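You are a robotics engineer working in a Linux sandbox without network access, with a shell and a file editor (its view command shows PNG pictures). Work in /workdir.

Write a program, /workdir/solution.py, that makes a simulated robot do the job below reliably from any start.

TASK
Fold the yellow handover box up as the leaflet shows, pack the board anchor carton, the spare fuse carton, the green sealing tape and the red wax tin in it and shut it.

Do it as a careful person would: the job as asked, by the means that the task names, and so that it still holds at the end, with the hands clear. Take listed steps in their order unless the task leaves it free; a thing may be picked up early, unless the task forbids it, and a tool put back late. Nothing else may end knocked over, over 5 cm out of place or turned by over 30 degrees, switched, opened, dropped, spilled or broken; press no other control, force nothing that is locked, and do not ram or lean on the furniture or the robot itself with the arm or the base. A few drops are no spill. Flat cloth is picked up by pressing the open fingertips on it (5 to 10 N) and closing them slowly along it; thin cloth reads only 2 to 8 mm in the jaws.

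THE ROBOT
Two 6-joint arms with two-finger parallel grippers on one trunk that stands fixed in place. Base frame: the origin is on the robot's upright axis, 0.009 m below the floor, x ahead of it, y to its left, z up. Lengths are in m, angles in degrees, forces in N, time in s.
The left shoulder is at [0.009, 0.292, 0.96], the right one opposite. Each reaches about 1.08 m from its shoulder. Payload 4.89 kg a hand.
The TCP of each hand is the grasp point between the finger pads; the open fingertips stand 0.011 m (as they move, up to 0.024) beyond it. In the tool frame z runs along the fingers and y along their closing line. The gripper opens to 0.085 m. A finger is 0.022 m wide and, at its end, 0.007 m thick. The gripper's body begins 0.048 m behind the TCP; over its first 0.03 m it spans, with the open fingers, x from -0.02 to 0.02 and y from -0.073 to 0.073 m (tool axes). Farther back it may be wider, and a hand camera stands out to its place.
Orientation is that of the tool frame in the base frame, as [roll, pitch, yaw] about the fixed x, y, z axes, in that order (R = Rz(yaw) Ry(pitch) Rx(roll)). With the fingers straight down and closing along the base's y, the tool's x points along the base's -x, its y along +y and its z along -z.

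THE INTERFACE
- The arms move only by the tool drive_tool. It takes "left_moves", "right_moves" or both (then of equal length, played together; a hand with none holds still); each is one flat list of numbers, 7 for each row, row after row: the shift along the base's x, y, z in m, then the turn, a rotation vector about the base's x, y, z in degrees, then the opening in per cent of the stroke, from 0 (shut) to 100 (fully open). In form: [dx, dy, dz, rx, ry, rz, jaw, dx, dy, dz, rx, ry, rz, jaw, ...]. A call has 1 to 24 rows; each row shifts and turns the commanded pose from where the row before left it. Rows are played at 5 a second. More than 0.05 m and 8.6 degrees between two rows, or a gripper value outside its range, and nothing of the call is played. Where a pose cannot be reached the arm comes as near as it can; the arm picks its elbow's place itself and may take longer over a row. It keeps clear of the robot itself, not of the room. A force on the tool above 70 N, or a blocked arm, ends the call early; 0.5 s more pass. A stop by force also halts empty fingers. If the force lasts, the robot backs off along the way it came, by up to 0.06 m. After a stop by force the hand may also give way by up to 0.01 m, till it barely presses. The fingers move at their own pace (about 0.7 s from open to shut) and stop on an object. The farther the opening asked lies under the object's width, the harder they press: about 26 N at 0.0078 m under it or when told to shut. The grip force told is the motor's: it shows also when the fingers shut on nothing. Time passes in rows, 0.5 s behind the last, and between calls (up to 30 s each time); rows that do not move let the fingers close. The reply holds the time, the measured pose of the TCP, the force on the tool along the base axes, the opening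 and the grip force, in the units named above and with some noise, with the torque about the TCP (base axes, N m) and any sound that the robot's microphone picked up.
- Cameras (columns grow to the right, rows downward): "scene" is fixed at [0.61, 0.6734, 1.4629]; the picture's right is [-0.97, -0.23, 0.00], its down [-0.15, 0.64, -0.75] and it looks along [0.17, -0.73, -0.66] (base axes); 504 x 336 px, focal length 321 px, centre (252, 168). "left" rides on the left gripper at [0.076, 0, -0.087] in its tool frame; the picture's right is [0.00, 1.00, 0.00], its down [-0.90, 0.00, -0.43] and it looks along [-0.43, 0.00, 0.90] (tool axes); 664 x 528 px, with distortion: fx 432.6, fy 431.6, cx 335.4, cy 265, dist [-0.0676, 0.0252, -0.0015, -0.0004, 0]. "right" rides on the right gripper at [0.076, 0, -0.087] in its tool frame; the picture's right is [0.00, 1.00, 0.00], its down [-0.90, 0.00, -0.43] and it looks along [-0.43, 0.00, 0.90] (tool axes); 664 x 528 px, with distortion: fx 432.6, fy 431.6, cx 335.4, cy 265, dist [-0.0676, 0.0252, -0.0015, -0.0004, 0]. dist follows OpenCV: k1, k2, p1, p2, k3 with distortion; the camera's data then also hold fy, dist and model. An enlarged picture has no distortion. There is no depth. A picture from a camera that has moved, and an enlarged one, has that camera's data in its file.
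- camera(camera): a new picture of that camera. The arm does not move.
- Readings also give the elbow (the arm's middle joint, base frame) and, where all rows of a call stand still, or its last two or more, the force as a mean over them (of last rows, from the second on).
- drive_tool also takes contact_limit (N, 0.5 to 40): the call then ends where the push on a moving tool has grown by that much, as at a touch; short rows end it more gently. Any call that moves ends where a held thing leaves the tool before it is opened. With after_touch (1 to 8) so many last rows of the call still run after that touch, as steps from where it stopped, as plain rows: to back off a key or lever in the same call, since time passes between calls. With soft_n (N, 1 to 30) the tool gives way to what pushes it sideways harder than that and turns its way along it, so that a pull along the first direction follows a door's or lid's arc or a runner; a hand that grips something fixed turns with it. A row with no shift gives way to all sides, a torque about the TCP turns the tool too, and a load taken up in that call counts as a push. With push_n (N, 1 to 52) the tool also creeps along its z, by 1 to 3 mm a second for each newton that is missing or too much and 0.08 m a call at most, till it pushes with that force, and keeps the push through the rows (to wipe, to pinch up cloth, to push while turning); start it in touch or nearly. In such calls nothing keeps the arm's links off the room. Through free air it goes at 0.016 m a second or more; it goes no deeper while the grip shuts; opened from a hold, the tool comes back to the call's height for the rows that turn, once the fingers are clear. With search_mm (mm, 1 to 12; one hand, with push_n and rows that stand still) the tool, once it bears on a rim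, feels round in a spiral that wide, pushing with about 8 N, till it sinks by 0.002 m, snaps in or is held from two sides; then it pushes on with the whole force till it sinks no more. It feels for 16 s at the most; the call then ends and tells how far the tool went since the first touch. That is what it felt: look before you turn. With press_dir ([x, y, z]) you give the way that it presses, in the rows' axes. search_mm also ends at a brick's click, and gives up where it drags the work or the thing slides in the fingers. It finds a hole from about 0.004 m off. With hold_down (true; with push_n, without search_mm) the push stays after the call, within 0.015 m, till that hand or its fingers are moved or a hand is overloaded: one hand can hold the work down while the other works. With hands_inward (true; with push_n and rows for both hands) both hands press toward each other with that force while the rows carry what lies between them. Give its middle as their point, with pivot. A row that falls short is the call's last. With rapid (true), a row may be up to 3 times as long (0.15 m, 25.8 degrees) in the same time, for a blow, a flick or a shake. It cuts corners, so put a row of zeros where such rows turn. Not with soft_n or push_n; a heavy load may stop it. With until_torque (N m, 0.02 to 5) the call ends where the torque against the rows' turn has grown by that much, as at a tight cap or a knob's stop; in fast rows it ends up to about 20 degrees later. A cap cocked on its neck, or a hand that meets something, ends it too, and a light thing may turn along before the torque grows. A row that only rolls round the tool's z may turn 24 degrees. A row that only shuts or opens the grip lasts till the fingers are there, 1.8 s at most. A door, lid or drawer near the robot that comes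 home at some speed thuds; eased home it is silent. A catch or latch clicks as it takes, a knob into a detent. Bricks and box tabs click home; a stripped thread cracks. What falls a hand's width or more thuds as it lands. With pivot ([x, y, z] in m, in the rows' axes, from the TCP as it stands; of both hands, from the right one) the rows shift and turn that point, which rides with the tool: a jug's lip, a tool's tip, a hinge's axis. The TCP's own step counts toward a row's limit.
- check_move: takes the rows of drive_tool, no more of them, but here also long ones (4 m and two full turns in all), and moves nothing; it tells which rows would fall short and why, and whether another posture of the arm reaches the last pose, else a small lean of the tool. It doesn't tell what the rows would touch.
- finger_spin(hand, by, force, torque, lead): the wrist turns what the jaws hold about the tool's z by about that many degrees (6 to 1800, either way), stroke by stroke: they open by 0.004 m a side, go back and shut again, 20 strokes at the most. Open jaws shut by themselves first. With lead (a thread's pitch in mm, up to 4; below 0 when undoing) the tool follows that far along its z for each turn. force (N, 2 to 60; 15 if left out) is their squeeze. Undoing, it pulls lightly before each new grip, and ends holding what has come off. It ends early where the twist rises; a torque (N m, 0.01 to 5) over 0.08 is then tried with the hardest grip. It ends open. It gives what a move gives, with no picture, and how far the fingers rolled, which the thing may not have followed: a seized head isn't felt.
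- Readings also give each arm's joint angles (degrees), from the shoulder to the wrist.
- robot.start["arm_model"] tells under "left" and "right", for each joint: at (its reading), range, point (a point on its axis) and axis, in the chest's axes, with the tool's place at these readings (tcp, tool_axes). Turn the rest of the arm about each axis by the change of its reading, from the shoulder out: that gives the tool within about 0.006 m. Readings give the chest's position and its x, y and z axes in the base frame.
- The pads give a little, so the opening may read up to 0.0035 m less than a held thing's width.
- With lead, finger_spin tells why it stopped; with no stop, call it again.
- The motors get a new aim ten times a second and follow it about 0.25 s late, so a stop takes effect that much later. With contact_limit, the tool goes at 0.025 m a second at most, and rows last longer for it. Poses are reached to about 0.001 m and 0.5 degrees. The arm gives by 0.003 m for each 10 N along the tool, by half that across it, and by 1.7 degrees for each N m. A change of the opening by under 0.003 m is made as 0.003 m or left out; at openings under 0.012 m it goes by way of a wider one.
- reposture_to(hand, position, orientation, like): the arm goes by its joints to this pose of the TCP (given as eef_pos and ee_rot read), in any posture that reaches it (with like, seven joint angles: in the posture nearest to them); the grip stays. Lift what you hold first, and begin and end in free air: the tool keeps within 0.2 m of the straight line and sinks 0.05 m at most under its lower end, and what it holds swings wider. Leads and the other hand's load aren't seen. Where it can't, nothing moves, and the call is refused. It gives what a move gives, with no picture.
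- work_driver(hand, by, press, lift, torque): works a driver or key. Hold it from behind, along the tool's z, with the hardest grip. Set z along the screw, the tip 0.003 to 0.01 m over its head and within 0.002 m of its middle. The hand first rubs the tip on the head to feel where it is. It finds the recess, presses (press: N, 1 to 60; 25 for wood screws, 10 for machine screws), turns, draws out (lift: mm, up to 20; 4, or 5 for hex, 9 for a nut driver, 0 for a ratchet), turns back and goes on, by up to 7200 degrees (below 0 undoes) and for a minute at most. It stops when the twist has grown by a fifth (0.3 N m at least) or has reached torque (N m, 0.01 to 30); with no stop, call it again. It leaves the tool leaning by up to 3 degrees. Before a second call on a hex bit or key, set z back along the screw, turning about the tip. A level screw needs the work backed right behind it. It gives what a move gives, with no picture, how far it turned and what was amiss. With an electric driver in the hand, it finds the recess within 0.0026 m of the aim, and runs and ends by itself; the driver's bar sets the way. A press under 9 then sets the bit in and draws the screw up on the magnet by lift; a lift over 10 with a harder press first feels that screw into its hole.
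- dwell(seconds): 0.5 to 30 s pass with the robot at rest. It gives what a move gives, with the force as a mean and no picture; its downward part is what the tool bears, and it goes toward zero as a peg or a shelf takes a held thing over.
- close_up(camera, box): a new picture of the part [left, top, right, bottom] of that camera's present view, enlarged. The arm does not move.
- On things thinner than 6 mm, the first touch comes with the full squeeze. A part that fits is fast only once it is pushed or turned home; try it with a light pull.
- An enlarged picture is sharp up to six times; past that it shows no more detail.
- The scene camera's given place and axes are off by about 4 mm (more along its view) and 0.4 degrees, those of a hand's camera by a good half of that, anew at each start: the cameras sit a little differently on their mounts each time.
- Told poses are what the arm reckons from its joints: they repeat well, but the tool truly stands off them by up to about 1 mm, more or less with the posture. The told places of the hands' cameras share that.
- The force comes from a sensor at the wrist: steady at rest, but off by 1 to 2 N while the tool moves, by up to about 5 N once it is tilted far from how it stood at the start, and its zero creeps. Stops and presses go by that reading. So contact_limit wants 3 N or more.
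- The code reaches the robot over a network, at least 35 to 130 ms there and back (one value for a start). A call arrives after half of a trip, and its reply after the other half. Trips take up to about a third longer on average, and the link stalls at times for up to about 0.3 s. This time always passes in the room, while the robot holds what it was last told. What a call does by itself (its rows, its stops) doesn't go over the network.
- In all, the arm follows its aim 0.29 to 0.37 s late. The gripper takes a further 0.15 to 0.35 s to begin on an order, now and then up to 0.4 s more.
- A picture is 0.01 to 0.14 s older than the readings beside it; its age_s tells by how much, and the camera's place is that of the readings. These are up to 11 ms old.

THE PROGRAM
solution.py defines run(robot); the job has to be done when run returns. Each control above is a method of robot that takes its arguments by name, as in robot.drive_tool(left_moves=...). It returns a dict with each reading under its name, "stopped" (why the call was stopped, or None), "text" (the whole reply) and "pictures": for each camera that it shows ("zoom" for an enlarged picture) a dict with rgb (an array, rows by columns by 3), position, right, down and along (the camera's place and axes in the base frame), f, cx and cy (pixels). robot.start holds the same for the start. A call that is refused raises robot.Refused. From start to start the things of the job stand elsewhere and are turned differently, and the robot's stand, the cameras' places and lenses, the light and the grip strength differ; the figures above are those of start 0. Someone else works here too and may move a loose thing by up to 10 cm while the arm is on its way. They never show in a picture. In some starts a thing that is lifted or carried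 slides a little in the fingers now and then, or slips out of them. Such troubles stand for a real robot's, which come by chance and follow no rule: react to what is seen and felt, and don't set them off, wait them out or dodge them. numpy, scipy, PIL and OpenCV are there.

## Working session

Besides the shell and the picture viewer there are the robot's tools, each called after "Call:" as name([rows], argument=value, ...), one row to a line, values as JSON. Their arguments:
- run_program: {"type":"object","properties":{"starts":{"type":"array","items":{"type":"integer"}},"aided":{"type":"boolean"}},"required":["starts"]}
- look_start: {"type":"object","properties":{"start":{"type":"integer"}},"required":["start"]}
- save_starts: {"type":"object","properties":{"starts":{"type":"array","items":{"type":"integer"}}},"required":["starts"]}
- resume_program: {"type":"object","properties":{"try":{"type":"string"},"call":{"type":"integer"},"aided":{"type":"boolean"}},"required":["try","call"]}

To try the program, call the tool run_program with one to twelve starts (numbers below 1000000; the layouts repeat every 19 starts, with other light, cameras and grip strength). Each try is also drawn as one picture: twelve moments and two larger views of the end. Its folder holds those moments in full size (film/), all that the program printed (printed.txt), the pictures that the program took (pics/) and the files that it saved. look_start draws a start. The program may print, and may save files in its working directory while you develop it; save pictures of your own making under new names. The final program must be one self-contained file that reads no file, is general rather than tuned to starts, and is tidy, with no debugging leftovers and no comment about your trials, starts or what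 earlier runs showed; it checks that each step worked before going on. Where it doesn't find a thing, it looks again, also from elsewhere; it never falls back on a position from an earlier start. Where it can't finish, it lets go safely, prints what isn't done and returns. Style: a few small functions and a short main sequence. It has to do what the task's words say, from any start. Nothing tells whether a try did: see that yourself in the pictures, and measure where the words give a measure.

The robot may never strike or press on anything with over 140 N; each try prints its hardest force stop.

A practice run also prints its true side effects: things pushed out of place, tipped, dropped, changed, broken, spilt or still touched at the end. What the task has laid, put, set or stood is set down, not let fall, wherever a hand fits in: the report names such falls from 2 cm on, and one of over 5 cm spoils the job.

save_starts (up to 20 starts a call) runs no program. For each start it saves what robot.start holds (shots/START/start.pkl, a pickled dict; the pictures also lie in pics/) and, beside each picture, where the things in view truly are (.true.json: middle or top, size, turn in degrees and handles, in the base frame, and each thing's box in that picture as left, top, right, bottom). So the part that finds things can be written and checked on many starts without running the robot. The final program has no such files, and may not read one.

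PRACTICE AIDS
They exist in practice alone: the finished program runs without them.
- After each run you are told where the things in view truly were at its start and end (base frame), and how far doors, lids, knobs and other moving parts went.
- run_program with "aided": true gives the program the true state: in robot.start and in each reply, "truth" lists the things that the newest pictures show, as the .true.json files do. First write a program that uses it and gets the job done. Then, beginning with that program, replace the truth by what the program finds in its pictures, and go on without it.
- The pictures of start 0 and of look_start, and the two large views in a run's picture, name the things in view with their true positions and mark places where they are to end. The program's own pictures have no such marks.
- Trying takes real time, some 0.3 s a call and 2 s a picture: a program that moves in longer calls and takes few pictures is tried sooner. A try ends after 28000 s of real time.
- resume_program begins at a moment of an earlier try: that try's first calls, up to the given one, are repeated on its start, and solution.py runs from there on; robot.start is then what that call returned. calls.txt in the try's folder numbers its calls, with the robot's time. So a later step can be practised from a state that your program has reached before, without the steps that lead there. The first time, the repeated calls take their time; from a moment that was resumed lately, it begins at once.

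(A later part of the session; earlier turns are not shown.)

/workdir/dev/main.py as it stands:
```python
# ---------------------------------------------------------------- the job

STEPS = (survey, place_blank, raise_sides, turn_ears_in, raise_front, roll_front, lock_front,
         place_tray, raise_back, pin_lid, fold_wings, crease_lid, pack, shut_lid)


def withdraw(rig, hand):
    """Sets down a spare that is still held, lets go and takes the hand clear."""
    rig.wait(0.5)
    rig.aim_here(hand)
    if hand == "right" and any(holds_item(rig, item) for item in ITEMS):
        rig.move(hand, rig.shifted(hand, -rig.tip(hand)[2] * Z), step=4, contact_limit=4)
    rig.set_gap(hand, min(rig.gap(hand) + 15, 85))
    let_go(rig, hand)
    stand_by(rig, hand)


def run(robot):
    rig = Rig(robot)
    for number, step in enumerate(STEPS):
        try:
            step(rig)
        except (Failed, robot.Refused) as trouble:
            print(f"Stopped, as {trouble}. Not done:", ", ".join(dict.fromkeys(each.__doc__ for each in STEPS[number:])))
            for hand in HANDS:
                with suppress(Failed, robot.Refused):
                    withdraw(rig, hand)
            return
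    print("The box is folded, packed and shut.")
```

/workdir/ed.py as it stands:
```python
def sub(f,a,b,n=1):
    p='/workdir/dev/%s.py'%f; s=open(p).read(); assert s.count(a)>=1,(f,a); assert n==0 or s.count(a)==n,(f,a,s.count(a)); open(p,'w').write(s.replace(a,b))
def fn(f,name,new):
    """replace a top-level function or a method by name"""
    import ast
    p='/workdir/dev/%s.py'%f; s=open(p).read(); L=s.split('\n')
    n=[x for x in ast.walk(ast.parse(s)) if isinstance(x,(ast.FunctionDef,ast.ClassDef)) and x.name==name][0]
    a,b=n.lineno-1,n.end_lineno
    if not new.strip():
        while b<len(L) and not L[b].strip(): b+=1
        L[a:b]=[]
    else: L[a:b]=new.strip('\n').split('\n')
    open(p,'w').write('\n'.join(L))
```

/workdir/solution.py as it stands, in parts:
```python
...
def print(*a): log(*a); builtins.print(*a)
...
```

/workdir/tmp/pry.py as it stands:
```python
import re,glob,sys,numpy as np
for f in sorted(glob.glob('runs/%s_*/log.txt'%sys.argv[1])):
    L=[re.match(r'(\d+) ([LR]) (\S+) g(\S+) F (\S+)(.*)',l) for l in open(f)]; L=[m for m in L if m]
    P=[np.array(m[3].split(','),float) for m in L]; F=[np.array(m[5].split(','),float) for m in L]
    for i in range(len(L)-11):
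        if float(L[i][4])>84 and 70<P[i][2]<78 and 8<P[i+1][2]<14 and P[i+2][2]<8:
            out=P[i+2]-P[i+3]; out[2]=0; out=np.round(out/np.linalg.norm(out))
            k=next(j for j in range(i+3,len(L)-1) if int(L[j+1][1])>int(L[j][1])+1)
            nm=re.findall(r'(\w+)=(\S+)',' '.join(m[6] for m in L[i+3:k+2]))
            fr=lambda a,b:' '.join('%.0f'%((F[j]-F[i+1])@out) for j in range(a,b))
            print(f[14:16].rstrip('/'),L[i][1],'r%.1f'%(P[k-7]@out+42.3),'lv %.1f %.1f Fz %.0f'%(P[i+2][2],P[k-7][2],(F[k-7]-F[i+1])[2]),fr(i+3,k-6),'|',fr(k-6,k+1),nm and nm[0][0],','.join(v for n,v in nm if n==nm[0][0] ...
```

```bash
cd /workdir && python3 tmp/pry.py 051 | cut -c1-200; for d in runs/051_*; do echo == $d; grep -h '!!' $d/log.txt | grep -v 'touch$' | cut -c1-60,90-260 | head -12; done
```

```text
== runs/051_start22
264 R -18.4,-79.2,37.2 g36.9/3 F -1.0,0.6,0.3 | 0.2,0.8,-0.0ed in row 3 (right hand): the held thing left the tool; the commanded pose is now the measured one
266 R -17.9,-83.5,28.8 g28.1/3 F -1.1,1.1,0.6 | 0.2,0.8,-0.0row 4 (right hand): the held thing left the tool; the commanded pose is now the measured one
285 L 61.5,-90.2,56.4 g0.0/25 F -9.0,-4.9,38.9 | 1.3,0.2,0.3rd: click, click
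638 R 0.1,-76.0,99.6 g0.0/18 F -2.8,-2.6,-0.4 | -0.6,-1.0,-0 row 5 (left hand): the held thing left the tool; the commanded pose is now the measured one
== runs/051_start24
303 R -17.4,-77.9,48.6 g42.5/1 F -2.5,0.6,4.4 | -0.8,0.6,0.5rs=90 wt=87 !! stopped in row 3 (right hand): the held thing left the tool; the commanded pose is now the measured one
308 R -18.8,-91.1,16.1 g13.6/0 F -1.0,0.5,1.4 | -0.8,0.6,0.5! stopped in row 12 (right hand): the held thing left the tool; the commanded pose is now the measured one
310 wait FL 2.9,6.2,41.5 FR -0.9,0.9,1.1  !! heard: click, c
== runs/051_start28
300 R -19.7,-78.8,39.3 g36.0/1 F 0.5,0.6,4.1 | -0.5,1.3,0.5 e=93 rs=90 wt=97 !! stopped in row 3 (right hand): the held thing left the tool; the commanded pose is now the measured one
302 R -18.3,-83.8,28.7 g25.9/3 F 1.3,0.4,1.8 | -0.5,1.3,0.5 ! stopped in row 4 (right hand): the held thing left the tool; the commanded pose is now the measured one
317 L 62.6,-90.8,56.8 g0.0/22 F -1.7,-2.3,14.5 | -0.7,-0.7,0ard: click, click
542 R 14.3,129.9,7.3 g85.2/0 F 0.5,0.8,0.3 | 0.8,0.6,0.5 y-0 (right hand): the held thing left the tool; the commanded pose is now the measured one
== runs/051_start31
146 L -94.1,132.3,26.9 g2.7/19 F -0.4,-0.3,-0.2 | 0.4,-0.5,0pped in row 7 (left hand): the held thing left the tool; the commanded pose is now the measured one
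305 L 63.3,-91.5,56.7 g0.0/14 F -5.4,-3.3,26.1 | 0.3,1.0,0.4rd: click, click
672 R 0.8,-77.0,99.6 g0.0/19 F 0.2,-1.3,3.9 | 0.7,-0.3,0.4 y-25,13 t0 !! stopped in row 5 (left hand): the held thing left the tool; the commanded pose is now the measured one
675 R 0.1,-102.2,82.7 g0.0/20 F 1.0,1.7,2.9 | -1.1,-2.5,0.4 -44,41,13 t0 fuse@27,41,13 t0 anchor@-35,-29,14 t0 sealing@39,-27,13 t0 !! stopped in row 4 (left hand): the held thing left the tool; the commanded pose is now the measur
679 L 0.2,79.7,64.6 g47.3/0 F 1.0,0.1,1.2 | -1.2,-1.8,0.4 y0eft hand): the held thing left the tool; the commanded pose is now the measured one
== runs/051_start33
357 L 62.6,-91.8,56.8 g0.0/13 F -6.7,-1.5,23.7 | -0.5,0.1,0.ard: click, click
711 L 2.1,73.8,50.3 g46.7/0 F -0.6,0.6,0.4 | -0.1,-3.6,0.3 y41,41,13 t0 fuse@29,42,13 t0 anchor@-33,-28,14 t0 sealing@42,-27,13 t0 !! stopped in row 3 (left hand): the held thing left the tool; the commanded pose is now the measure
== runs/051_start35
279 R -20.6,-79.0,54.5 g46.7/1 F 0.5,-2.6,1.6 | -1.2,0.9,-0.rs=85 wt=68 !! stopped in row 4 (right hand): the held thing left the tool; the commanded pose is now the measured one
299 L 61.4,-91.2,56.3 g0.0/35 F -8.4,-6.0,31.0 | -0.4,-0.3,0ard: click, clickTraceback (most recent call last):
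  File "/workdir/tmp/pry.py", line 6, in <module>
    if float(L[i][4])>84 and 70<P[i][2]<78 and 8<P[i+1][2]<14 and P[i+2][2]<8:
       ~~~~~^^^^^^^^^
ValueError: could not convert string to float: '85.3/0'
```

View /workdir/runs/051_start33/film.png

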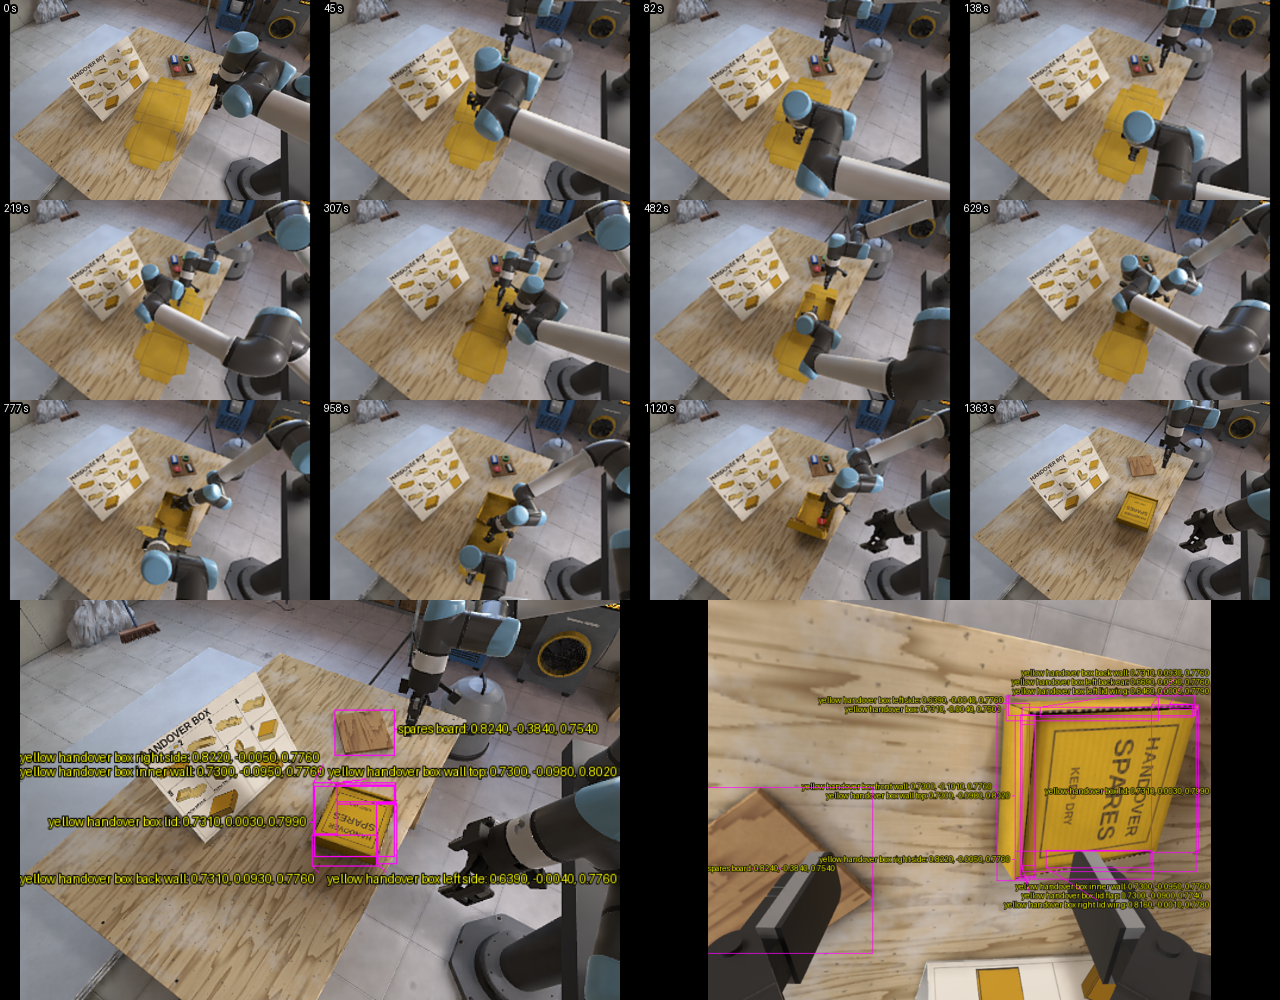

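```bash
cd /workdir && cat tmp/pry.py; sed -i 's/float(L\[i\]\[4\])/float(L[i][4].split("\/")[0])/' tmp/pry.py; python3 tmp/pry.py 051 | cut -c1-170
```

```text
import re,glob,sys,numpy as np
for f in sorted(glob.glob('runs/%s_*/log.txt'%sys.argv[1])):
    L=[re.match(r'(\d+) ([LR]) (\S+) g(\S+) F (\S+)(.*)',l) for l in open(f)]; L=[m for m in L if m]
    P=[np.array(m[3].split(','),float) for m in L]; F=[np.array(m[5].split(','),float) for m in L]
    for i in range(len(L)-11):
        if float(L[i][4])>84 and 70<P[i][2]<78 and 8<P[i+1][2]<14 and P[i+2][2]<8:
            out=P[i+2]-P[i+3]; out[2]=0; out=np.round(out/np.linalg.norm(out))
            k=next(j for j in range(i+3,len(L)-1) if int(L[j+1][1])>int(L[j][1])+1)
            nm=re.findall(r'(\w+)=(\S+)',' '.join(m[6] for m in L[i+3:k+2]))
            fr=lambda a,b:' '.join('%.0f'%((F[j]-F[i+1])@out) for j in range(a,b))
            print(f[14:16].rstrip('/'),L[i][1],'r%.1f'%(P[k-7]@out+42.3),'lv %.1f %.1f Fz %.0f'%(P[i+2][2],P[k-7][2],(F[k-7]-F[i+1])[2]),fr(i+3,k-6),'|',fr(k-6,k+1),nm and nm[0][0],','.join(v for n,v in nm if n==nm[0][0]))
22 87 r143.2 lv 5.1 4.7 Fz 2 4 6 13 | 13 10 13 12 11 11 9 rs 5,16,24,32,39,46,22
22 110 r144.9 lv 5.0 4.9 Fz 0 5 11 | 14 12 11 13 11 10 9 ls 3,15,23,31,39,48,23
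22 214 r206.7 lv 4.6 4.2 Fz 6 5 8 | 14 12 12 11 9 6 0 iw 3,11,14,15,-1
22 231 r203.7 lv 4.6 4.7 Fz 5 4 4 9 | 15 10 4 4 4 4 3 iw 2,6,8,11,-0
22 334 r376.5 lv 3.9 4.1 Fz 6 4 7 | 12 11 10 8 6 5 3 l 5,15,25,35,43,51
22 387 r131.6 lv 5.1 5.2 Fz 2 8 | 15 12 12 11 11 10 9 rlw 7,18,25,34,40,46,22
22 408 r132.1 lv 2.5 1.7 Fz 0 9 | 15 11 13 14 13 11 10 llw -3,3,13,21,30,38,47,23
22 429 r376.4 lv 4.8 5.3 Fz 4 3 7 | 14 14 10 11 10 9 7 lf 6,18,25,33,41,49,24
24 109 r143.2 lv 4.4 4.5 Fz 5 3 3 7 | 9 10 12 12 10 -0 -0 rs 5,16,24,30,10
24 127 r141.0 lv 4.8 5.0 Fz 3 2 2 8 | 12 10 9 8 8 8 6 rs 16,26,33,40,47,54,27
24 150 r144.6 lv 2.8 1.8 Fz -0 5 11 | 13 11 13 13 11 11 8 ls 5,15,24,32,41,50,25
24 254 r207.3 lv 4.5 4.6 Fz 6 4 9 | 11 12 10 10 9 0 0 iw 2,8,13,15,-1
24 271 r205.3 lv 4.5 4.3 Fz 4 3 6 12 | 12 9 6 6 6 4 4 iw 2,7,10,13,-0
24 379 r376.7 lv 3.7 4.2 Fz 5 4 9 | 14 13 11 8 6 4 3 l 5,16,25,35,42,50
24 432 r130.6 lv 4.6 4.8 Fz 2 2 9 | 13 10 11 12 -0 -1 -0 rlw 7,17,24,6
24 449 r128.7 lv 4.8 4.9 Fz 1 2 4 12 | 13 10 12 9 10 9 8 rlw 13,24,30,38,44,51,25
24 472 r133.0 lv 3.1 1.8 Fz 0 9 | 14 12 12 12 12 10 9 llw 5,15,23,31,40,50,24
24 493 r376.4 lv 4.8 4.8 Fz 5 3 10 | 18 18 10 11 11 8 6 lf 7,19,27,35,43,51,25
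28 123 r144.0 lv 4.3 4.6 Fz 2 4 6 14 | 11 13 12 10 11 10 9 rs 5,16,23,31,38,46,21
28 146 r144.3 lv 3.5 2.0 Fz -0 4 10 | 14 12 13 13 12 11 9 ls 4,15,23,32,41,49,24
28 250 r206.1 lv 4.2 3.5 Fz 1 6 15 | 20 18 11 12 8 6 1 iw 3,10,15,-1
28 267 r203.4 lv 4.8 4.0 Fz 2 0 3 11 | 17 12 4 4 5 4 3 wt 12,18,26,32,39,50,60,30
28 387 r376.1 lv 4.0 3.7 Fz 4 4 7 13 | 14 12 9 8 6 6 4 l 5,14,26,35,43,51
28 441 r131.9 lv 4.9 5.0 Fz 2 3 13 | 13 11 12 11 0 0 0 rlw 6,17,24,6
28 458 r129.0 lv 5.1 4.8 Fz 2 3 6 13 | 14 13 10 11 11 9 9 rlw 12,22,29,35,44,50,25
28 481 r133.4 lv 5.3 4.8 Fz 8 15 | 16 11 12 0 0 1 1 llw 4,14,2
28 497 r129.5 lv 5.2 4.9 Fz 5 3 9 | 16 11 12 12 11 12 10 llw 6,15,21,29,37,44,21
28 519 r377.7 lv 4.7 4.9 Fz 4 2 7 | 9 11 11 11 10 10 7 lf 6,17,25,34,42,50,24
31 87 r144.1 lv 4.8 4.7 Fz 2 3 4 13 | 12 10 10 11 11 10 10 rs 5,15,23,31,38,45,21
31 110 r143.5 lv 2.4 2.4 Fz 1 6 12 | 16 14 12 14 12 9 7 ls 4,16,23,32,41,49,24
31 215 r206.4 lv 4.2 3.7 Fz 6 4 7 | 12 12 11 11 9 7 0 iw 3,8,12,15,-1
31 232 r204.0 lv 4.2 3.9 Fz 4 2 5 10 | 14 10 6 5 6 4 3 iw 2,7,10,12,-0
31 375 r377.1 lv 4.0 3.9 Fz 6 6 13 | 17 14 11 8 7 4 3 l 4,15,26,35,43,52
31 428 r131.5 lv 4.2 4.8 Fz 4 3 9 | 12 10 13 11 10 10 9 rlw 5,16,23,32,40,47,22
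31 450 r131.7 lv 2.5 1.6 Fz 2 9 | 16 13 14 14 13 10 9 llw 3,13,22,31,38,46,23
31 471 r377.1 lv 4.7 5.1 Fz 4 4 10 | 14 14 13 11 10 9 8 lf 6,17,26,34,42,50,24
33 105 r143.7 lv 4.5 4.9 Fz 2 3 3 12 | 12 10 11 10 0 0 0 rs 6,16,23,5
33 123 r141.8 lv 4.9 4.8 Fz 1 3 2 10 | 13 10 11 11 10 9 7 rs 11,22,29,36,44,51,25
33 146 r146.9 lv 5.8 5.5 Fz 2 9 | 14 11 12 0 -1 -0 -0 ls 4,16,4
33 162 r144.0 lv 6.1 5.6 Fz 0 3 9 | 14 12 11 11 12 8 7 ls 3,9,21,28,37,44,52,26
33 266 r206.3 lv 4.1 3.8 Fz 4 4 10 | 15 13 12 11 9 4 1 iw 3,10,15,13,-1
33 283 r203.3 lv 4.3 4.2 Fz 5 4 4 9 | 14 9 5 6 5 4 3 iw 2,6,9,12,-0
33 391 r376.8 lv 4.0 4.0 Fz 6 5 7 | 13 12 10 8 6 6 4 l 5,15,24,35,43,51
33 444 r131.2 lv 4.9 4.6 Fz 1 4 12 | 14 12 11 12 10 -0 -0 rlw 6,17,25,30,10
33 461 r128.7 lv 5.0 5.1 Fz 2 3 2 11 | 10 11 8 11 9 8 7 rlw 16,27,34,41,47,54,27
33 484 r132.2 lv 3.1 2.5 Fz 0 9 | 14 10 13 13 13 10 9 llw 5,15,23,31,39,49,24
33 505 r377.4 lv 5.0 4.6 Fz 5 3 10 | 14 14 11 10 9 9 8 lf 6,17,25,34,41,49,24
35 105 r144.3 lv 4.4 4.9 Fz 5 4 8 | 14 12 12 11 11 10 9 rs 6,16,24,32,39,46,21
35 127 r144.5 lv 3.0 2.4 Fz 1 3 10 | 13 12 11 12 12 10 9 ls 5,15,23,32,40,48,23
35 231 r207.0 lv 4.4 4.0 Fz 8 6 14 | 15 15 12 11 8 6 0 iw 3,11,14,-1
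35 248 r204.3 lv 4.3 4.2 Fz 6 4 6 11 | 15 10 5 6 5 3 3 iw 2,6,10,12,-0
35 367 r376.2 lv 3.9 3.7 Fz 4 4 8 | 12 12 11 8 6 4 4 l 5,15,24,34,43,51
35 420 r131.7 lv 5.0 4.9 Fz -0 3 10 | 11 10 13 10 11 0 0 rlw 1,8,18,24,31,11
35 437 r128.8 lv 4.5 4.7 Fz 1 3 6 15 | 15 12 9 9 8 8 7 rlw 13,19,29,35,42,49,55,28
35 460 r132.1 lv 5.7 5.0 Fz 1 10 | 16 12 10 13 11 10 9 llw 3,14,21,29,37,44,21
35 481 r376.9 lv 5.0 4.6 Fz 3 3 7 | 11 11 11 12 10 9 8 lf 6,17,24,33,41,48,23
```

```bash
cd /workdir && ./sec 051/33 fold_wings 130 | head -90
```

```text
444 L 97.9,275.3,75.5 g85.1/0 F -0.6,0.4,-0.5 | -0.1,0.4,0.3 y-0.1  
445 L 98.3,275.5,12.8 g85.1/0 F -0.4,0.4,-0.3 | -0.1,0.4,0.3 y-0.1  
447 L 98.1,275.5,4.9 g85.1/0 F -1.0,1.2,2.7 | -0.1,0.4,0.3 y-0.1  
448 L 89.3,275.5,4.7 g85.5/0 F 4.0,1.7,2.4 | -0.1,0.4,0.3 y-0.1  
449 L 88.9,275.5,4.6 g85.5/0 F 11.7,0.5,1.0 | -0.1,0.4,0.3 y-0.1  
450 L 88.7,275.5,4.6 g85.5/1 F 13.8,1.0,0.3 | 0.3,0.4,0.3 y0.2  
451 L 87.6,276.2,9.6 g85.5/0 F 11.9,0.9,-1.9 | 0.4,0.1,0.3 y0.4 rlw=6 
452 L 85.4,276.4,18.2 g85.5/1 F 10.9,2.4,-2.5 | 0.4,0.1,0.3 y0.4 rlw=17 
453 L 82.9,276.4,23.8 g85.5/0 F 11.8,1.3,-0.6 | 0.4,0.1,0.3 y0.4 rlw=25 
454 L 80.0,276.2,28.8 g85.5/0 F 9.8,2.6,-0.1 | 0.5,0.4,0.3 y0.6 rlw=30 
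455 L 73.6,275.2,32.1 g85.1/0 F -0.5,0.7,-0.3 | 0.5,0.4,0.3 y0.6 rlw=10 
456 L 68.4,275.0,34.9 g85.1/0 F -0.6,0.7,-0.3 | 0.5,0.4,0.3 y0.6  
457 wait FL -0.6,0.5,-0.5 FR -3.2,-2.9,51.5  
458 L 77.8,275.0,47.8 g85.1/0 F -0.5,0.4,-1.2 | 0.5,0.4,0.3 y0.6  
461 L 98.8,275.0,75.2 g85.1/0 F -0.6,0.2,-0.4 | 0.5,0.4,0.3 y0.6  
462 L 98.9,275.6,13.6 g85.1/0 F -0.3,0.5,-1.1 | 0.5,0.4,0.3 y0.6  
464 L 99.8,275.0,5.0 g85.5/0 F -0.5,0.2,3.8 | 0.5,0.4,0.3 y0.6  
465 L 90.1,275.2,5.0 g85.1/0 F 2.4,-0.0,3.6 | 0.5,0.4,0.3 y0.6  
466 L 86.9,275.2,5.2 g85.1/0 F 2.0,-1.0,3.0 | 0.5,0.4,0.3 y0.6  
467 L 86.4,275.2,5.1 g85.5/0 F 10.4,0.7,1.3 | 0.5,0.4,0.3 y0.6  
468 L 86.4,275.2,5.1 g85.5/0 F 10.1,0.8,1.6 | 0.5,0.4,0.3 y0.6  
469 L 85.4,275.4,10.3 g85.5/0 F 10.3,0.7,0.4 | 0.5,0.4,0.3 y0.6 rlw=16 
470 L 82.5,275.3,18.1 g85.5/1 F 8.1,-0.3,-1.2 | 0.5,0.4,0.3 y0.6 rlw=27 
471 L 79.9,275.2,22.8 g85.5/0 F 10.3,0.9,-0.6 | 0.5,0.4,0.3 y0.6 rlw=34 
472 L 76.8,275.5,27.2 g85.5/0 F 8.3,0.1,0.9 | 0.8,0.6,0.3 y0.7 rlw=41 
473 L 73.5,275.2,30.8 g85.5/0 F 7.2,0.1,0.3 | 0.8,0.6,0.3 y0.7 rlw=47 
474 L 69.2,275.4,34.4 g85.5/0 F 7.1,-0.6,1.3 | 0.8,0.6,0.3 y0.7 rlw=54 
475 wait FL 6.5,-0.3,1.7 FR -3.9,-3.3,51.4  
476 L 78.9,275.4,48.9 g85.1/0 F -0.4,0.6,-1.3 | 0.8,0.6,0.3 y0.7 rlw=27 
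478 L 96.1,275.6,9.9 g85.1/0 F -0.5,0.7,-0.5 | 0.8,0.6,0.3 y0.7  
480 L 16.8,275.4,13.5 g86.3/1 F 0.5,-1.4,4.3 | 0.8,0.6,0.3 y0.7 rlw=163 
481 wait FL 0.3,-1.3,3.6 FR -3.1,-3.2,51.0 rlw=164 
482 L 95.7,275.2,81.9 g85.1/0 F -0.2,0.9,-0.9 | 0.8,0.6,0.3 y0.7 rlw=95 
484 L -97.8,274.9,74.9 g85.1/0 F -0.7,1.4,-0.9 | 0.8,0.6,0.3 y0.7  
485 L -97.3,274.6,13.4 g85.1/0 F -0.3,0.4,-0.2 | 0.8,0.6,0.3 y0.7  
487 L -97.9,275.1,3.1 g85.1/0 F -0.7,0.8,-0.7 | 0.8,0.6,0.3 y0.7  
488 L -89.9,274.4,2.5 g85.5/0 F -9.7,0.9,-0.1 | 0.8,0.6,0.3 y0.7  
489 L -88.9,274.7,1.3 g85.5/0 F -14.6,2.2,4.6 | 0.5,0.6,0.3 y-0.0  
490 L -88.0,275.4,5.1 g85.5/0 F -10.8,3.1,-2.5 | 0.5,0.6,0.3 y-0.0 llw=5 
491 L -85.9,275.7,12.8 g85.5/0 F -13.6,5.3,-3.0 | 0.5,0.6,0.3 y-0.0 llw=15 
492 L -83.7,275.7,18.5 g85.5/0 F -13.5,5.1,-2.0 | 0.5,0.6,0.3 y-0.0 llw=23 
493 L -80.9,276.0,24.5 g85.5/0 F -13.6,5.1,0.5 | 0.4,0.9,0.3 y-0.2 llw=31 
494 L -77.5,275.8,29.5 g85.5/0 F -10.2,4.4,0.5 | 0.4,0.9,0.3 y-0.2 llw=39 
495 L -72.3,275.3,35.0 g85.5/1 F -9.5,4.0,1.0 | 0.3,0.6,0.3 y-0.5 llw=49 
496 wait FL -8.8,3.7,1.5 FR 1.4,-2.5,50.4  
497 L -78.5,274.8,47.8 g85.1/0 F -0.3,1.0,-1.4 | 0.3,0.6,0.3 y-0.5 llw=24 
499 L -95.5,274.6,9.9 g85.1/0 F -0.7,1.0,-1.1 | 0.3,0.6,0.3 y-0.5  
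501 L -14.8,274.4,12.2 g85.9/0 F -1.4,0.6,4.0 | 0.3,0.6,0.3 y-0.5 llw=166 
502 wait FL -0.8,0.2,3.6 FR 1.2,-2.7,50.6 llw=168 
503 L -95.2,274.5,80.4 g85.1/0 F 0.0,1.2,-1.2 | 0.3,0.6,0.3 y-0.5 llw=98 
505 L -0.0,345.1,75.5 g85.1/0 F -0.4,0.6,-0.9 | 0.4,0.9,0.3 y-0.2  
506 L -0.1,345.1,13.6 g85.1/0 F -0.6,0.7,-1.5 | 0.4,0.9,0.3 y-0.2  
508 L 0.7,345.2,5.0 g85.5/0 F 0.7,1.3,3.0 | 0.4,0.9,0.3 y-0.2  
509 L 0.1,335.4,4.8 g85.5/0 F -0.7,3.9,3.9 | 0.4,0.9,0.3 y-0.2  
510 L 0.2,335.1,4.6 g85.5/1 F -0.7,11.1,3.3 | 0.4,0.9,0.3 y-0.2  
511 L 0.2,335.0,4.6 g85.5/0 F -1.7,14.3,1.8 | 0.4,0.9,0.3 y-0.2  
512 L 0.3,334.6,9.5 g85.5/0 F -0.8,14.5,-1.0 | 0.3,0.6,0.3 y-0.5 lf=6 
513 L 0.2,332.7,17.9 g85.5/0 F -0.1,12.1,-1.0 | 0.3,0.6,0.3 y-0.5 lf=17 
514 L 0.2,330.2,24.0 g85.5/0 F 0.7,10.7,-0.2 | 0.3,0.6,0.3 y-0.5 lf=25 
515 L 0.2,326.9,29.8 g85.5/0 F -0.9,9.6,1.2 | 0.3,0.4,0.3 y-0.5 lf=34 
516 L 0.3,323.9,34.0 g85.5/0 F -1.4,9.4,1.2 | 0.3,0.4,0.3 y-0.5 lf=41 
517 L 0.2,319.2,38.7 g85.5/0 F -1.0,8.6,2.6 | 0.3,0.4,0.3 y-0.5 lf=49 
518 wait FL -1.2,7.8,2.7 FR 0.2,-3.6,50.3  
519 L -0.1,324.7,49.7 g85.1/0 F -0.4,0.7,-1.1 | 0.3,0.4,0.3 y-0.5 lf=24 
521 L -0.2,342.4,10.6 g85.1/0 F -0.1,0.9,-0.7 | 0.3,0.4,0.3 y-0.5  
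523 L -0.0,289.2,38.3 g85.1/0 F -1.4,3.5,-0.1 | 0.3,0.4,0.3 y-0.5 lf=94 
524 wait FL -0.9,3.2,0.3 FR 0.4,-4.0,50.2  
525 L -0.6,342.3,81.6 g85.1/0 F -0.4,1.1,-1.1 | 0.3,0.4,0.3 y-0.5 lf=53 
527 L -70.4,257.6,228.8 g85.1/0 F -0.3,1.1,-1.3 | 0.3,0.4,0.3 y-0.5  
528 R 13.3,131.0,7.4 g85.5/0 F -0.2,0.3,0.2 | 0.4,0.1,0.3 y-0.2 l=1 
529 R -21.2,130.6,108.3 g85.1/0 F -0.7,-1.0,-2.6 | 0.4,0.1,0.3 y-0.2 l=2 
531 L -70.8,257.0,230.7 g85.1/0 F -0.3,1.6,-1.1 | 0.4,0.1,0.3 y-0.2  
533 R -69.6,-206.8,228.2 g85.1/0 F -0.9,0.8,0.7 | 0.1,0.2,0.3 y-0.3  
537 FIT 0.98 730.7,-1.0,748.0 -0.1 err 0.7,-0.2,-0.3 y-0.1 fw=90/90 wt=88/87 iw=92/92 bw=-4/-0 l=7/2 lf=53/53 rs=89/89 rlw=97/95 r
== checkpoint fold_wings 538 t=1010
```

```bash
cd /workdir && cp -r dev old/dev5 && ./mk.py $(cat parts) main && wc solution.py && grep -n '^# ---\|^[A-Z_, ]* = ' solution.py; python3 -m pyflakes solution.py 2>&1 | head; awk '{ if (length($0)>130) print FILENAME": "FNR": "length($0) }' solution.py; cat mk.py; python3 - <<'E'
import ast,re
s=open('solution.py').read()
t=ast.parse(s)
for n in ast.walk(t):
    if isinstance(n,ast.FunctionDef):
        c=len(re.findall(r'\b%s\b'%n.name,s))
        if c<2: print('unused',n.name)
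        if n.end_lineno-n.lineno>24: print('long',n.name,n.end_lineno-n.lineno)
for n in t.body:
    if isinstance(n,ast.Assign):
        for x in ast.walk(n.targets[0]):
            if isinstance(x,ast.Name) and len(re.findall(r'\b%s\b'%x.id,s))<2: print('unused',x.id)
E
```

```text
 1204  6651 52659 solution.py
16:X, Y, Z = np.eye(3)
17:HANDS = ("left", "right")
18:OTHER = {"left": "right", "right": "left"}
19:SHOULDER = {"left": np.array([60.0, 420, 960]), "right": np.array([60.0, -420, 960])}
20:FIRST_GUESS = {"x": 750.0, "y": 0.0, "z": 745.0, "yaw": 0.0}
22:CARD = 2.8
23:HALF_X, HALF_Y, EAR_Y, WING_X = 91.5, 96.5, 93.2, 87.0
24:WALL, WALL_TOP, LID, FLAP = 53.2, 6.7, 183.0, 43.3
25:FRONT_X = -18.0
26:FRONT_HINGE = np.array([FRONT_X, -HALF_Y, CARD / 2])
27:BACK_HINGE = np.array([0, HALF_Y, CARD / 2])
28:SIDES = {1: "far", -1: "near"}
29:ENDS = {1: "back", -1: "front"}
36:# ---------------------------------------------------------------- moving
189:# ---------------------------------------------------------------- seeing
223:PANELS = blank_panels()
363:# ---------------------------------------------------------------- finding the box and making room
483:# ---------------------------------------------------------------- finding the spares
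494:ITEMS = (Item("red wax tin", 52, 52, 352, 17, (-42, 43)),
498:BOARD = 12
551:# ---------------------------------------------------------------- holding and sliding the box
622:# ---------------------------------------------------------------- folding
779:ASIDE = 28
876:HOLDING = pointing(-X, -X, 25)
877:FLAP_ASIDE = 10
962:# ---------------------------------------------------------------- packing
1098:# ---------------------------------------------------------------- shutting
1100:BEHIND_WALL = np.array([0, HALF_Y + CARD / 2, 46])
1175:# ---------------------------------------------------------------- the job
1177:STEPS = (survey, place_blank, raise_sides, turn_ears_in, raise_front, roll_front, lock_front,
python3.13: No module named pyflakes
#!/usr/bin/env python3
"""mk.py [NNN[,NNN..]:checkpoint] files... -> solution.py"""
import sys,glob,pickle,py_compile
a=sys.argv[1:]; R=[]
if ':' in a[0]:
    rs,c=a.pop(0).split(':')
    for r in rs.split(','):
        d=glob.glob('/workdir/runs/'+(r.replace('/','_start') if '/' in r else r+'_*'))[0]; b=open(d+'/cp_%s.pkl'%c,'rb').read(); R.append(b); print('resume',d.split('/')[-1],pickle.loads(b)['n'])
open('/workdir/solution.py','w').write(''.join(open('/workdir/dev/%s.py'%f).read()+'\n' for f in a)+('RESUME=%r\n'%R if 'dbg' in a else ''))
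py_compile.compile('/workdir/solution.py',doraise=True)
long pry_up 26
long lock_front 26
```

```bash
cd /workdir && python3 - <<'E'
from ed import *
sub('front','\nASIDE = 28\n','\n# ---------------------------------------------------------------- the front wall\n\nASIDE = 28\n')
sub('lid','\nHOLDING = pointing','\n# ---------------------------------------------------------------- the back wall and the lid\n\nHOLDING = pointing')
sub('fold','# ---------------------------------------------------------------- folding','# ---------------------------------------------------------------- folding; the sides and the ears')
E
./mk.py $(cat parts) main && grep -n -B3 -A2 '^# ---' solution.py | head -120
```

```text
33-    pass
34-
35-
36:# ---------------------------------------------------------------- moving
37-
38-def unit(v):
--
186-        self.move(hand, (tcp, axes, self.aim[hand][2]), *[(tcp, axes, gap)] * 3)
187-
188-
189:# ---------------------------------------------------------------- seeing
190-
191-def prism(outline, height):
--
360-    return fit(figures, box_shape, [view], {"x": 20, "y": 20, "z": 10, "yaw": 5}) > 0.7
361-
362-
363:# ---------------------------------------------------------------- finding the box and making room
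364-
365-def spare_reach(rig, hand, way_point):
--
480-    raise Failed("the flat box is not to be seen")
481-
482-
483:# ---------------------------------------------------------------- finding the spares
484-
485-class Item(NamedTuple):
--
548-    raise Failed(f"the {items[0].name} is not to be seen")
549-
550-
551:# ---------------------------------------------------------------- holding and sliding the box
552-
553-def touch_card(rig, hand, point, axes, gap=0):
--
619-    look(rig)
620-
621-
622:# ---------------------------------------------------------------- folding
623-
624-def swing(hinge, out, radius, angle, behind=0.0):
--
959-    expect(rig, 15, 70, "back", "lid")
960-
961-
962:# ---------------------------------------------------------------- packing
963-
964-def item_place(rig, item):
--
1095-    for item in ITEMS:
1096-        pack_item(rig, item)
1097-
1098:# ---------------------------------------------------------------- shutting
1099-
1100-BEHIND_WALL = np.array([0, HALF_Y + CARD / 2, 46])
--
1172-                return
1173-    raise Failed("the lid does not stay shut")
1174-
1175:# ---------------------------------------------------------------- the job
1176-
1177-STEPS = (survey, place_blank, raise_sides, turn_ears_in, raise_front, roll_front, lock_front,Traceback (most recent call last):
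  File "<stdin>", line 2, in <module>
  File "/workdir/ed.py", line 2, in sub
    p='/workdir/dev/%s.py'%f; s=open(p).read(); assert s.count(a)>=1,(f,a); assert n==0 or s.count(a)==n,(f,a,s.count(a)); open(p,'w').write(s.replace(a,b))
                                                       ^^^^^^^^^^^^^
AssertionError: ('front', '\nASIDE = 28\n')
```

```bash
cd /workdir && python3 - <<'E'
import re
H='# ---------------------------------------------------------------- '
for f,h in (('front','the front wall'),('lid','the back wall and the lid')):
    p='dev/%s.py'%f; s=open(p).read().lstrip('\n'); open(p,'w').write(H+h+'\n\n'+s)
s=open('dev/fold.py').read().replace(H+'folding',H+'folding; the sides and the ears'); open('dev/fold.py','w').write(s)
for f in open('parts').read().split():
    p='dev/%s.py'%f; s=open(p).read().strip('\n'); open(p,'w').write(s+'\n\n')
p='dev/main.py'; s=open(p).read().strip('\n'); open(p,'w').write(s)
E
./mk.py $(cat parts) main && grep -n -B3 -A2 '^# ---' solution.py | tail -50; tail -5 solution.py | cat -A | tail -2
```

```text
485-class Item(NamedTuple):
--
548-    raise Failed(f"the {items[0].name} is not to be seen")
549-
550-
551:# ---------------------------------------------------------------- holding and sliding the box
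552-
553-def touch_card(rig, hand, point, axes, gap=0):
--
619-    look(rig)
620-
621-
622:# ---------------------------------------------------------------- folding; the sides and the ears
623-
624-def swing(hinge, out, radius, angle, behind=0.0):
--
776-    look(rig)
777-
778-
779:# ---------------------------------------------------------------- the front wall
780-
781-ASIDE = 28
--
875-    rig.known.update({"front": 90, "wall top": 88, "inner wall": 92, "far front ear": 90, "near front ear": 90})
876-
877-
878:# ---------------------------------------------------------------- the back wall and the lid
879-
880-HOLDING = pointing(-X, -X, 25)
--
963-    expect(rig, 15, 70, "back", "lid")
964-
965-
966:# ---------------------------------------------------------------- packing
967-
968-def item_place(rig, item):
--
1100-        pack_item(rig, item)
1101-
1102-
1103:# ---------------------------------------------------------------- shutting
1104-
1105-BEHIND_WALL = np.array([0, HALF_Y + CARD / 2, 46])
--
1178-    raise Failed("the lid does not stay shut")
1179-
1180-
1181:# ---------------------------------------------------------------- the job
1182-
1183-STEPS = (survey, place_blank, raise_sides, turn_ears_in, raise_front, roll_front, lock_front,
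            return$
    print("The box is folded, packed and shut.")$
```

Call:
run_program(starts=[100,101,102,103,104,105,106,107,108,109])

```text
start 100: the program ran to its end; ended at 1289 s after 697 calls; force stops 0; side effects: none; picture: runs/052_start100/film.png
truly, at the start (base frame, m): yellow handover box middle [0.765, 0.382, 0.739], turned 29.0 degrees; board anchor carton middle [0.862, -0.098, 0.76], turned 8.0 degrees; yellow handover box inside top [0.764, 0.384, 0.74], turned 29.0 degrees; spare fuse carton middle [0.78, -0.201, 0.759], turned 14.0 degrees; green sealing tape middle [0.878, -0.183, 0.759], turned 11.0 degrees; red wax tin middle [0.764, -0.116, 0.759], turned 11.0 degrees; yellow handover box left back ear middle [0.603, 0.432, 0.739], turned to 0.0 degrees (shut 90.0, open 0.0); yellow handover box left side middle [0.662, 0.325, 0.739], turned to 0.0 degrees (shut 90.0, open 0.0); yellow handover box back wall middle [0.705, 0.49, 0.739], turned to -0.0 degrees (shut 90.0, open 0.0); yellow handover box left lid wing middle [0.552, 0.544, 0.739], turned to 0.0 degrees (shut 90.0, open 0.0); yellow handover box lid middle [0.648, 0.593, 0.739], turned to 0.0 degrees (shut 90.0, open 0.0); yellow handover box right back ear middle [0.809, 0.547, 0.739], turned to 0.0 degrees (shut 90.0, open 0.0); yellow handover box right side middle [0.869, 0.44, 0.739], turned to 0.0 degrees (shut 90.0, open 0.0); yellow handover box left front ear middle [0.722, 0.218, 0.739], turned to -0.0 degrees (shut 90.0, open 0.0); yellow handover box front wall middle [0.825, 0.275, 0.739], turned to -0.0 degrees (shut 90.0, open 0.0); spares board middle [0.821, -0.15, 0.743], turned 11.0 degrees
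truly, at the end (base frame, m): yellow handover box middle [0.712, 0.173, 0.739], turned 22.0 degrees; yellow handover box wall top middle [0.747, 0.087, 0.792], turned to 94.3 degrees (shut 90.0, open 0.0); yellow handover box front wall middle [0.748, 0.084, 0.766], turned to 89.5 degrees (shut 90.0, open 0.0); yellow handover box inner wall middle [0.746, 0.09, 0.765], turned to 86.2 degrees (shut 90.0, open 0.0); yellow handover box lid flap middle [0.744, 0.094, 0.764], turned to 84.2 degrees (shut 90.0, open 0.0); spares board middle [0.821, -0.15, 0.743], turned 11.0 degrees; yellow handover box lid middle [0.71, 0.18, 0.789], turned to 94.2 degrees (shut 90.0, open 0.0); yellow handover box left side middle [0.627, 0.139, 0.766], turned to 89.7 degrees (shut 90.0, open 0.0); yellow handover box left lid wing middle [0.632, 0.146, 0.768], turned to 96.9 degrees (shut 90.0, open 0.0); yellow handover box right lid wing middle [0.789, 0.209, 0.768], turned to 98.2 degrees (shut 90.0, open 0.0); yellow handover box right side middle [0.797, 0.208, 0.766], turned to 89.7 degrees (shut 90.0, open 0.0); yellow handover box left back ear middle [0.619, 0.237, 0.766], turned to 89.5 degrees (shut 90.0, open 0.0); yellow handover box back wall middle [0.676, 0.264, 0.766], turned to 87.8 degrees (shut 90.0, open 0.0)
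truly, parts that move: yellow handover box left back ear turns from 90 (shut) to 0 (open) degrees: 0 at the start, -77 to 139.9 on the way, 89.5 at the end; yellow handover box left side turns from 90 (shut) to 0 (open) degrees: 0 at the start, 0 to 160.6 on the way, 89.7 at the end; yellow handover box back wall turns from 90 (shut) to 0 (open) degrees: -0 at the start, -0.2 to 88.5 on the way, 87.8 at the end; yellow handover box left lid wing turns from 90 (shut) to 0 (open) degrees: 0 at the start, -0.8 to 168 on the way, 96.9 at the end; yellow handover box lid turns from 90 (shut) to 0 (open) degrees: 0 at the start, -0.1 to 94.2 on the way, 94.2 at the end; yellow handover box right back ear turns from 90 (shut) to 0 (open) degrees: 0 at the start, -73.8 to 140 on the way, 89.5 at the end; yellow handover box right side turns from 90 (shut) to 0 (open) degrees: 0 at the start, 0 to 159.6 on the way, 89.7 at the end; yellow handover box left front ear turns from 90 (shut) to 0 (open) degrees: -0 at the start, -77.1 to 140.6 on the way, 89.6 at the end
The box is folded, packed and shut.

start 101: the program ran to its end; ended at 1297 s after 717 calls; force stops 0; side effects: none; picture: runs/052_start101/film.png
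truly, at the start (base frame, m): yellow handover box middle [0.728, 0.342, 0.749], turned 6.0 degrees; board anchor carton middle [0.733, -0.05, 0.77], turned 136.0 degrees; yellow handover box inside top [0.728, 0.343, 0.751], turned 6.0 degrees; spare fuse carton middle [0.865, -0.052, 0.77], turned 142.0 degrees; green sealing tape middle [0.79, 0.014, 0.769], turned 139.0 degrees; red wax tin middle [0.808, -0.117, 0.77], turned 139.0 degrees; yellow handover box left side middle [0.611, 0.33, 0.749], turned to 0.0 degrees (shut 90.0, open 0.0); yellow handover box left back ear middle [0.599, 0.452, 0.749], turned to 0.0 degrees (shut 90.0, open 0.0); yellow handover box left front ear middle [0.623, 0.208, 0.749], turned to -0.0 degrees (shut 90.0, open 0.0); spares board middle [0.799, -0.051, 0.754], turned 139.0 degrees; yellow handover box back wall middle [0.716, 0.464, 0.749], turned to -0.0 degrees (shut 90.0, open 0.0); yellow handover box left lid wing middle [0.597, 0.574, 0.749], turned to 0.0 degrees (shut 90.0, open 0.0); yellow handover box front wall middle [0.741, 0.219, 0.749], turned to -0.0 degrees (shut 90.0, open 0.0); yellow handover box wall top middle [0.744, 0.189, 0.749], turned to -0.0 degrees (shut 90.0, open 0.0); yellow handover box inner wall middle [0.747, 0.16, 0.749], turned to -0.0 degrees (shut 90.0, open 0.0); yellow handover box lid middle [0.704, 0.582, 0.749], turned to 0.0 degrees (shut 90.0, open 0.0)
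truly, at the end (base frame, m): yellow handover box middle [0.651, 0.2, 0.749], turned 1.0 degrees; yellow handover box wall top middle [0.652, 0.107, 0.802], turned to 92.9 degrees (shut 90.0, open 0.0); yellow handover box front wall middle [0.652, 0.103, 0.776], turned to 89.5 degrees (shut 90.0, open 0.0); yellow handover box inner wall middle [0.652, 0.11, 0.776], turned to 87.6 degrees (shut 90.0, open 0.0); yellow handover box lid flap middle [0.652, 0.114, 0.774], turned to 84.3 degrees (shut 90.0, open 0.0); yellow handover box lid middle [0.65, 0.207, 0.799], turned to 94.0 degrees (shut 90.0, open 0.0); yellow handover box left side middle [0.559, 0.199, 0.776], turned to 89.6 degrees (shut 90.0, open 0.0); yellow handover box left lid wing middle [0.566, 0.203, 0.778], turned to 97.6 degrees (shut 90.0, open 0.0); spares board middle [0.799, -0.051, 0.754], turned 139.0 degrees; yellow handover box left back ear middle [0.587, 0.293, 0.776], turned to 89.5 degrees (shut 90.0, open 0.0); yellow handover box right lid wing middle [0.735, 0.205, 0.778], turned to 96.1 degrees (shut 90.0, open 0.0); yellow handover box right side middle [0.742, 0.201, 0.776], turned to 89.6 degrees (shut 90.0, open 0.0); yellow handover box back wall middle [0.649, 0.298, 0.776], turned to 87.8 degrees (shut 90.0, open 0.0)
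truly, parts that move: yellow handover box left side turns from 90 (shut) to 0 (open) degrees: 0 at the start, 0 to 160.8 on the way, 89.6 at the end; yellow handover box left back ear turns from 90 (shut) to 0 (open) degrees: 0 at the start, -77.7 to 139.9 on the way, 89.5 at the end; yellow handover box left front ear turns from 90 (shut) to 0 (open) degrees: -0 at the start, -77.8 to 140.2 on the way, 89.6 at the end; yellow handover box back wall turns from 90 (shut) to 0 (open) degrees: -0 at the start, -0.8 to 90.1 on the way, 87.8 at the end; yellow handover box left lid wing turns from 90 (shut) to 0 (open) degrees: 0 at the start, -1.5 to 168.9 on the way, 97.6 at the end; yellow handover box front wall turns from 90 (shut) to 0 (open) degrees: -0 at the start, -0.1 to 90.7 on the way, 89.5 at the end; yellow handover box wall top turns from 90 (shut) to 0 (open) degrees: -0 at the start, -0.2 to 97.4 on the way, 92.9 at the end; yellow handover box inner wall turns from 90 (shut) to 0 (open) degrees: -0 at the start, -4.7 to 109.4 on the way, 87.6 at the end
The box is folded, packed and shut.

start 102: the program ran to its end; ended at 1190 s after 652 calls; force stops 0; side effects: none; picture: runs/052_start102/film.png
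truly, at the start (base frame, m): yellow handover box middle [0.736, 0.188, 0.742], turned 10.0 degrees; board anchor carton middle [0.86, -0.182, 0.763], turned -172.0 degrees; yellow handover box inside top [0.735, 0.189, 0.744], turned 10.0 degrees; spare fuse carton middle [0.942, -0.078, 0.763], turned -166.0 degrees; green sealing tape middle [0.844, -0.097, 0.762], turned -169.0 degrees; red wax tin middle [0.958, -0.163, 0.763], turned -169.0 degrees; yellow handover box back wall middle [0.715, 0.309, 0.742], turned to -0.0 degrees (shut 90.0, open 0.0); yellow handover box left back ear middle [0.599, 0.289, 0.742], turned to 0.0 degrees (shut 90.0, open 0.0); yellow handover box lid middle [0.695, 0.426, 0.742], turned to 0.0 degrees (shut 90.0, open 0.0); yellow handover box left lid wing middle [0.588, 0.411, 0.742], turned to 0.0 degrees (shut 90.0, open 0.0); yellow handover box left side middle [0.619, 0.168, 0.742], turned to 0.0 degrees (shut 90.0, open 0.0); yellow handover box right back ear middle [0.831, 0.328, 0.742], turned to 0.0 degrees (shut 90.0, open 0.0); yellow handover box right lid wing middle [0.801, 0.447, 0.742], turned to 0.0 degrees (shut 90.0, open 0.0); yellow handover box right side middle [0.852, 0.208, 0.742], turned to 0.0 degrees (shut 90.0, open 0.0); yellow handover box lid flap middle [0.676, 0.537, 0.742], turned to 0.0 degrees (shut 90.0, open 0.0); yellow handover box front wall middle [0.756, 0.066, 0.742], turned to -0.0 degrees (shut 90.0, open 0.0)
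truly, at the end (base frame, m): yellow handover box middle [0.707, 0.168, 0.742], turned 7.0 degrees; yellow handover box wall top middle [0.718, 0.076, 0.795], turned to 93.7 degrees (shut 90.0, open 0.0); yellow handover box front wall middle [0.719, 0.072, 0.769], turned to 89.5 degrees (shut 90.0, open 0.0); yellow handover box inner wall middle [0.718, 0.079, 0.769], turned to 86.8 degrees (shut 90.0, open 0.0); yellow handover box lid flap middle [0.718, 0.083, 0.767], turned to 84.1 degrees (shut 90.0, open 0.0); yellow handover box lid middle [0.707, 0.175, 0.792], turned to 94.3 degrees (shut 90.0, open 0.0); yellow handover box left side middle [0.616, 0.158, 0.769], turned to 89.7 degrees (shut 90.0, open 0.0); yellow handover box left lid wing middle [0.623, 0.163, 0.771], turned to 96.6 degrees (shut 90.0, open 0.0); yellow handover box right lid wing middle [0.792, 0.183, 0.771], turned to 95.0 degrees (shut 90.0, open 0.0); yellow handover box right side middle [0.798, 0.179, 0.769], turned to 89.7 degrees (shut 90.0, open 0.0); yellow handover box left back ear middle [0.635, 0.254, 0.769], turned to 89.5 degrees (shut 90.0, open 0.0); spares board middle [0.901, -0.13, 0.747], turned -169.0 degrees; yellow handover box back wall middle [0.696, 0.265, 0.769], turned to 87.8 degrees (shut 90.0, open 0.0)
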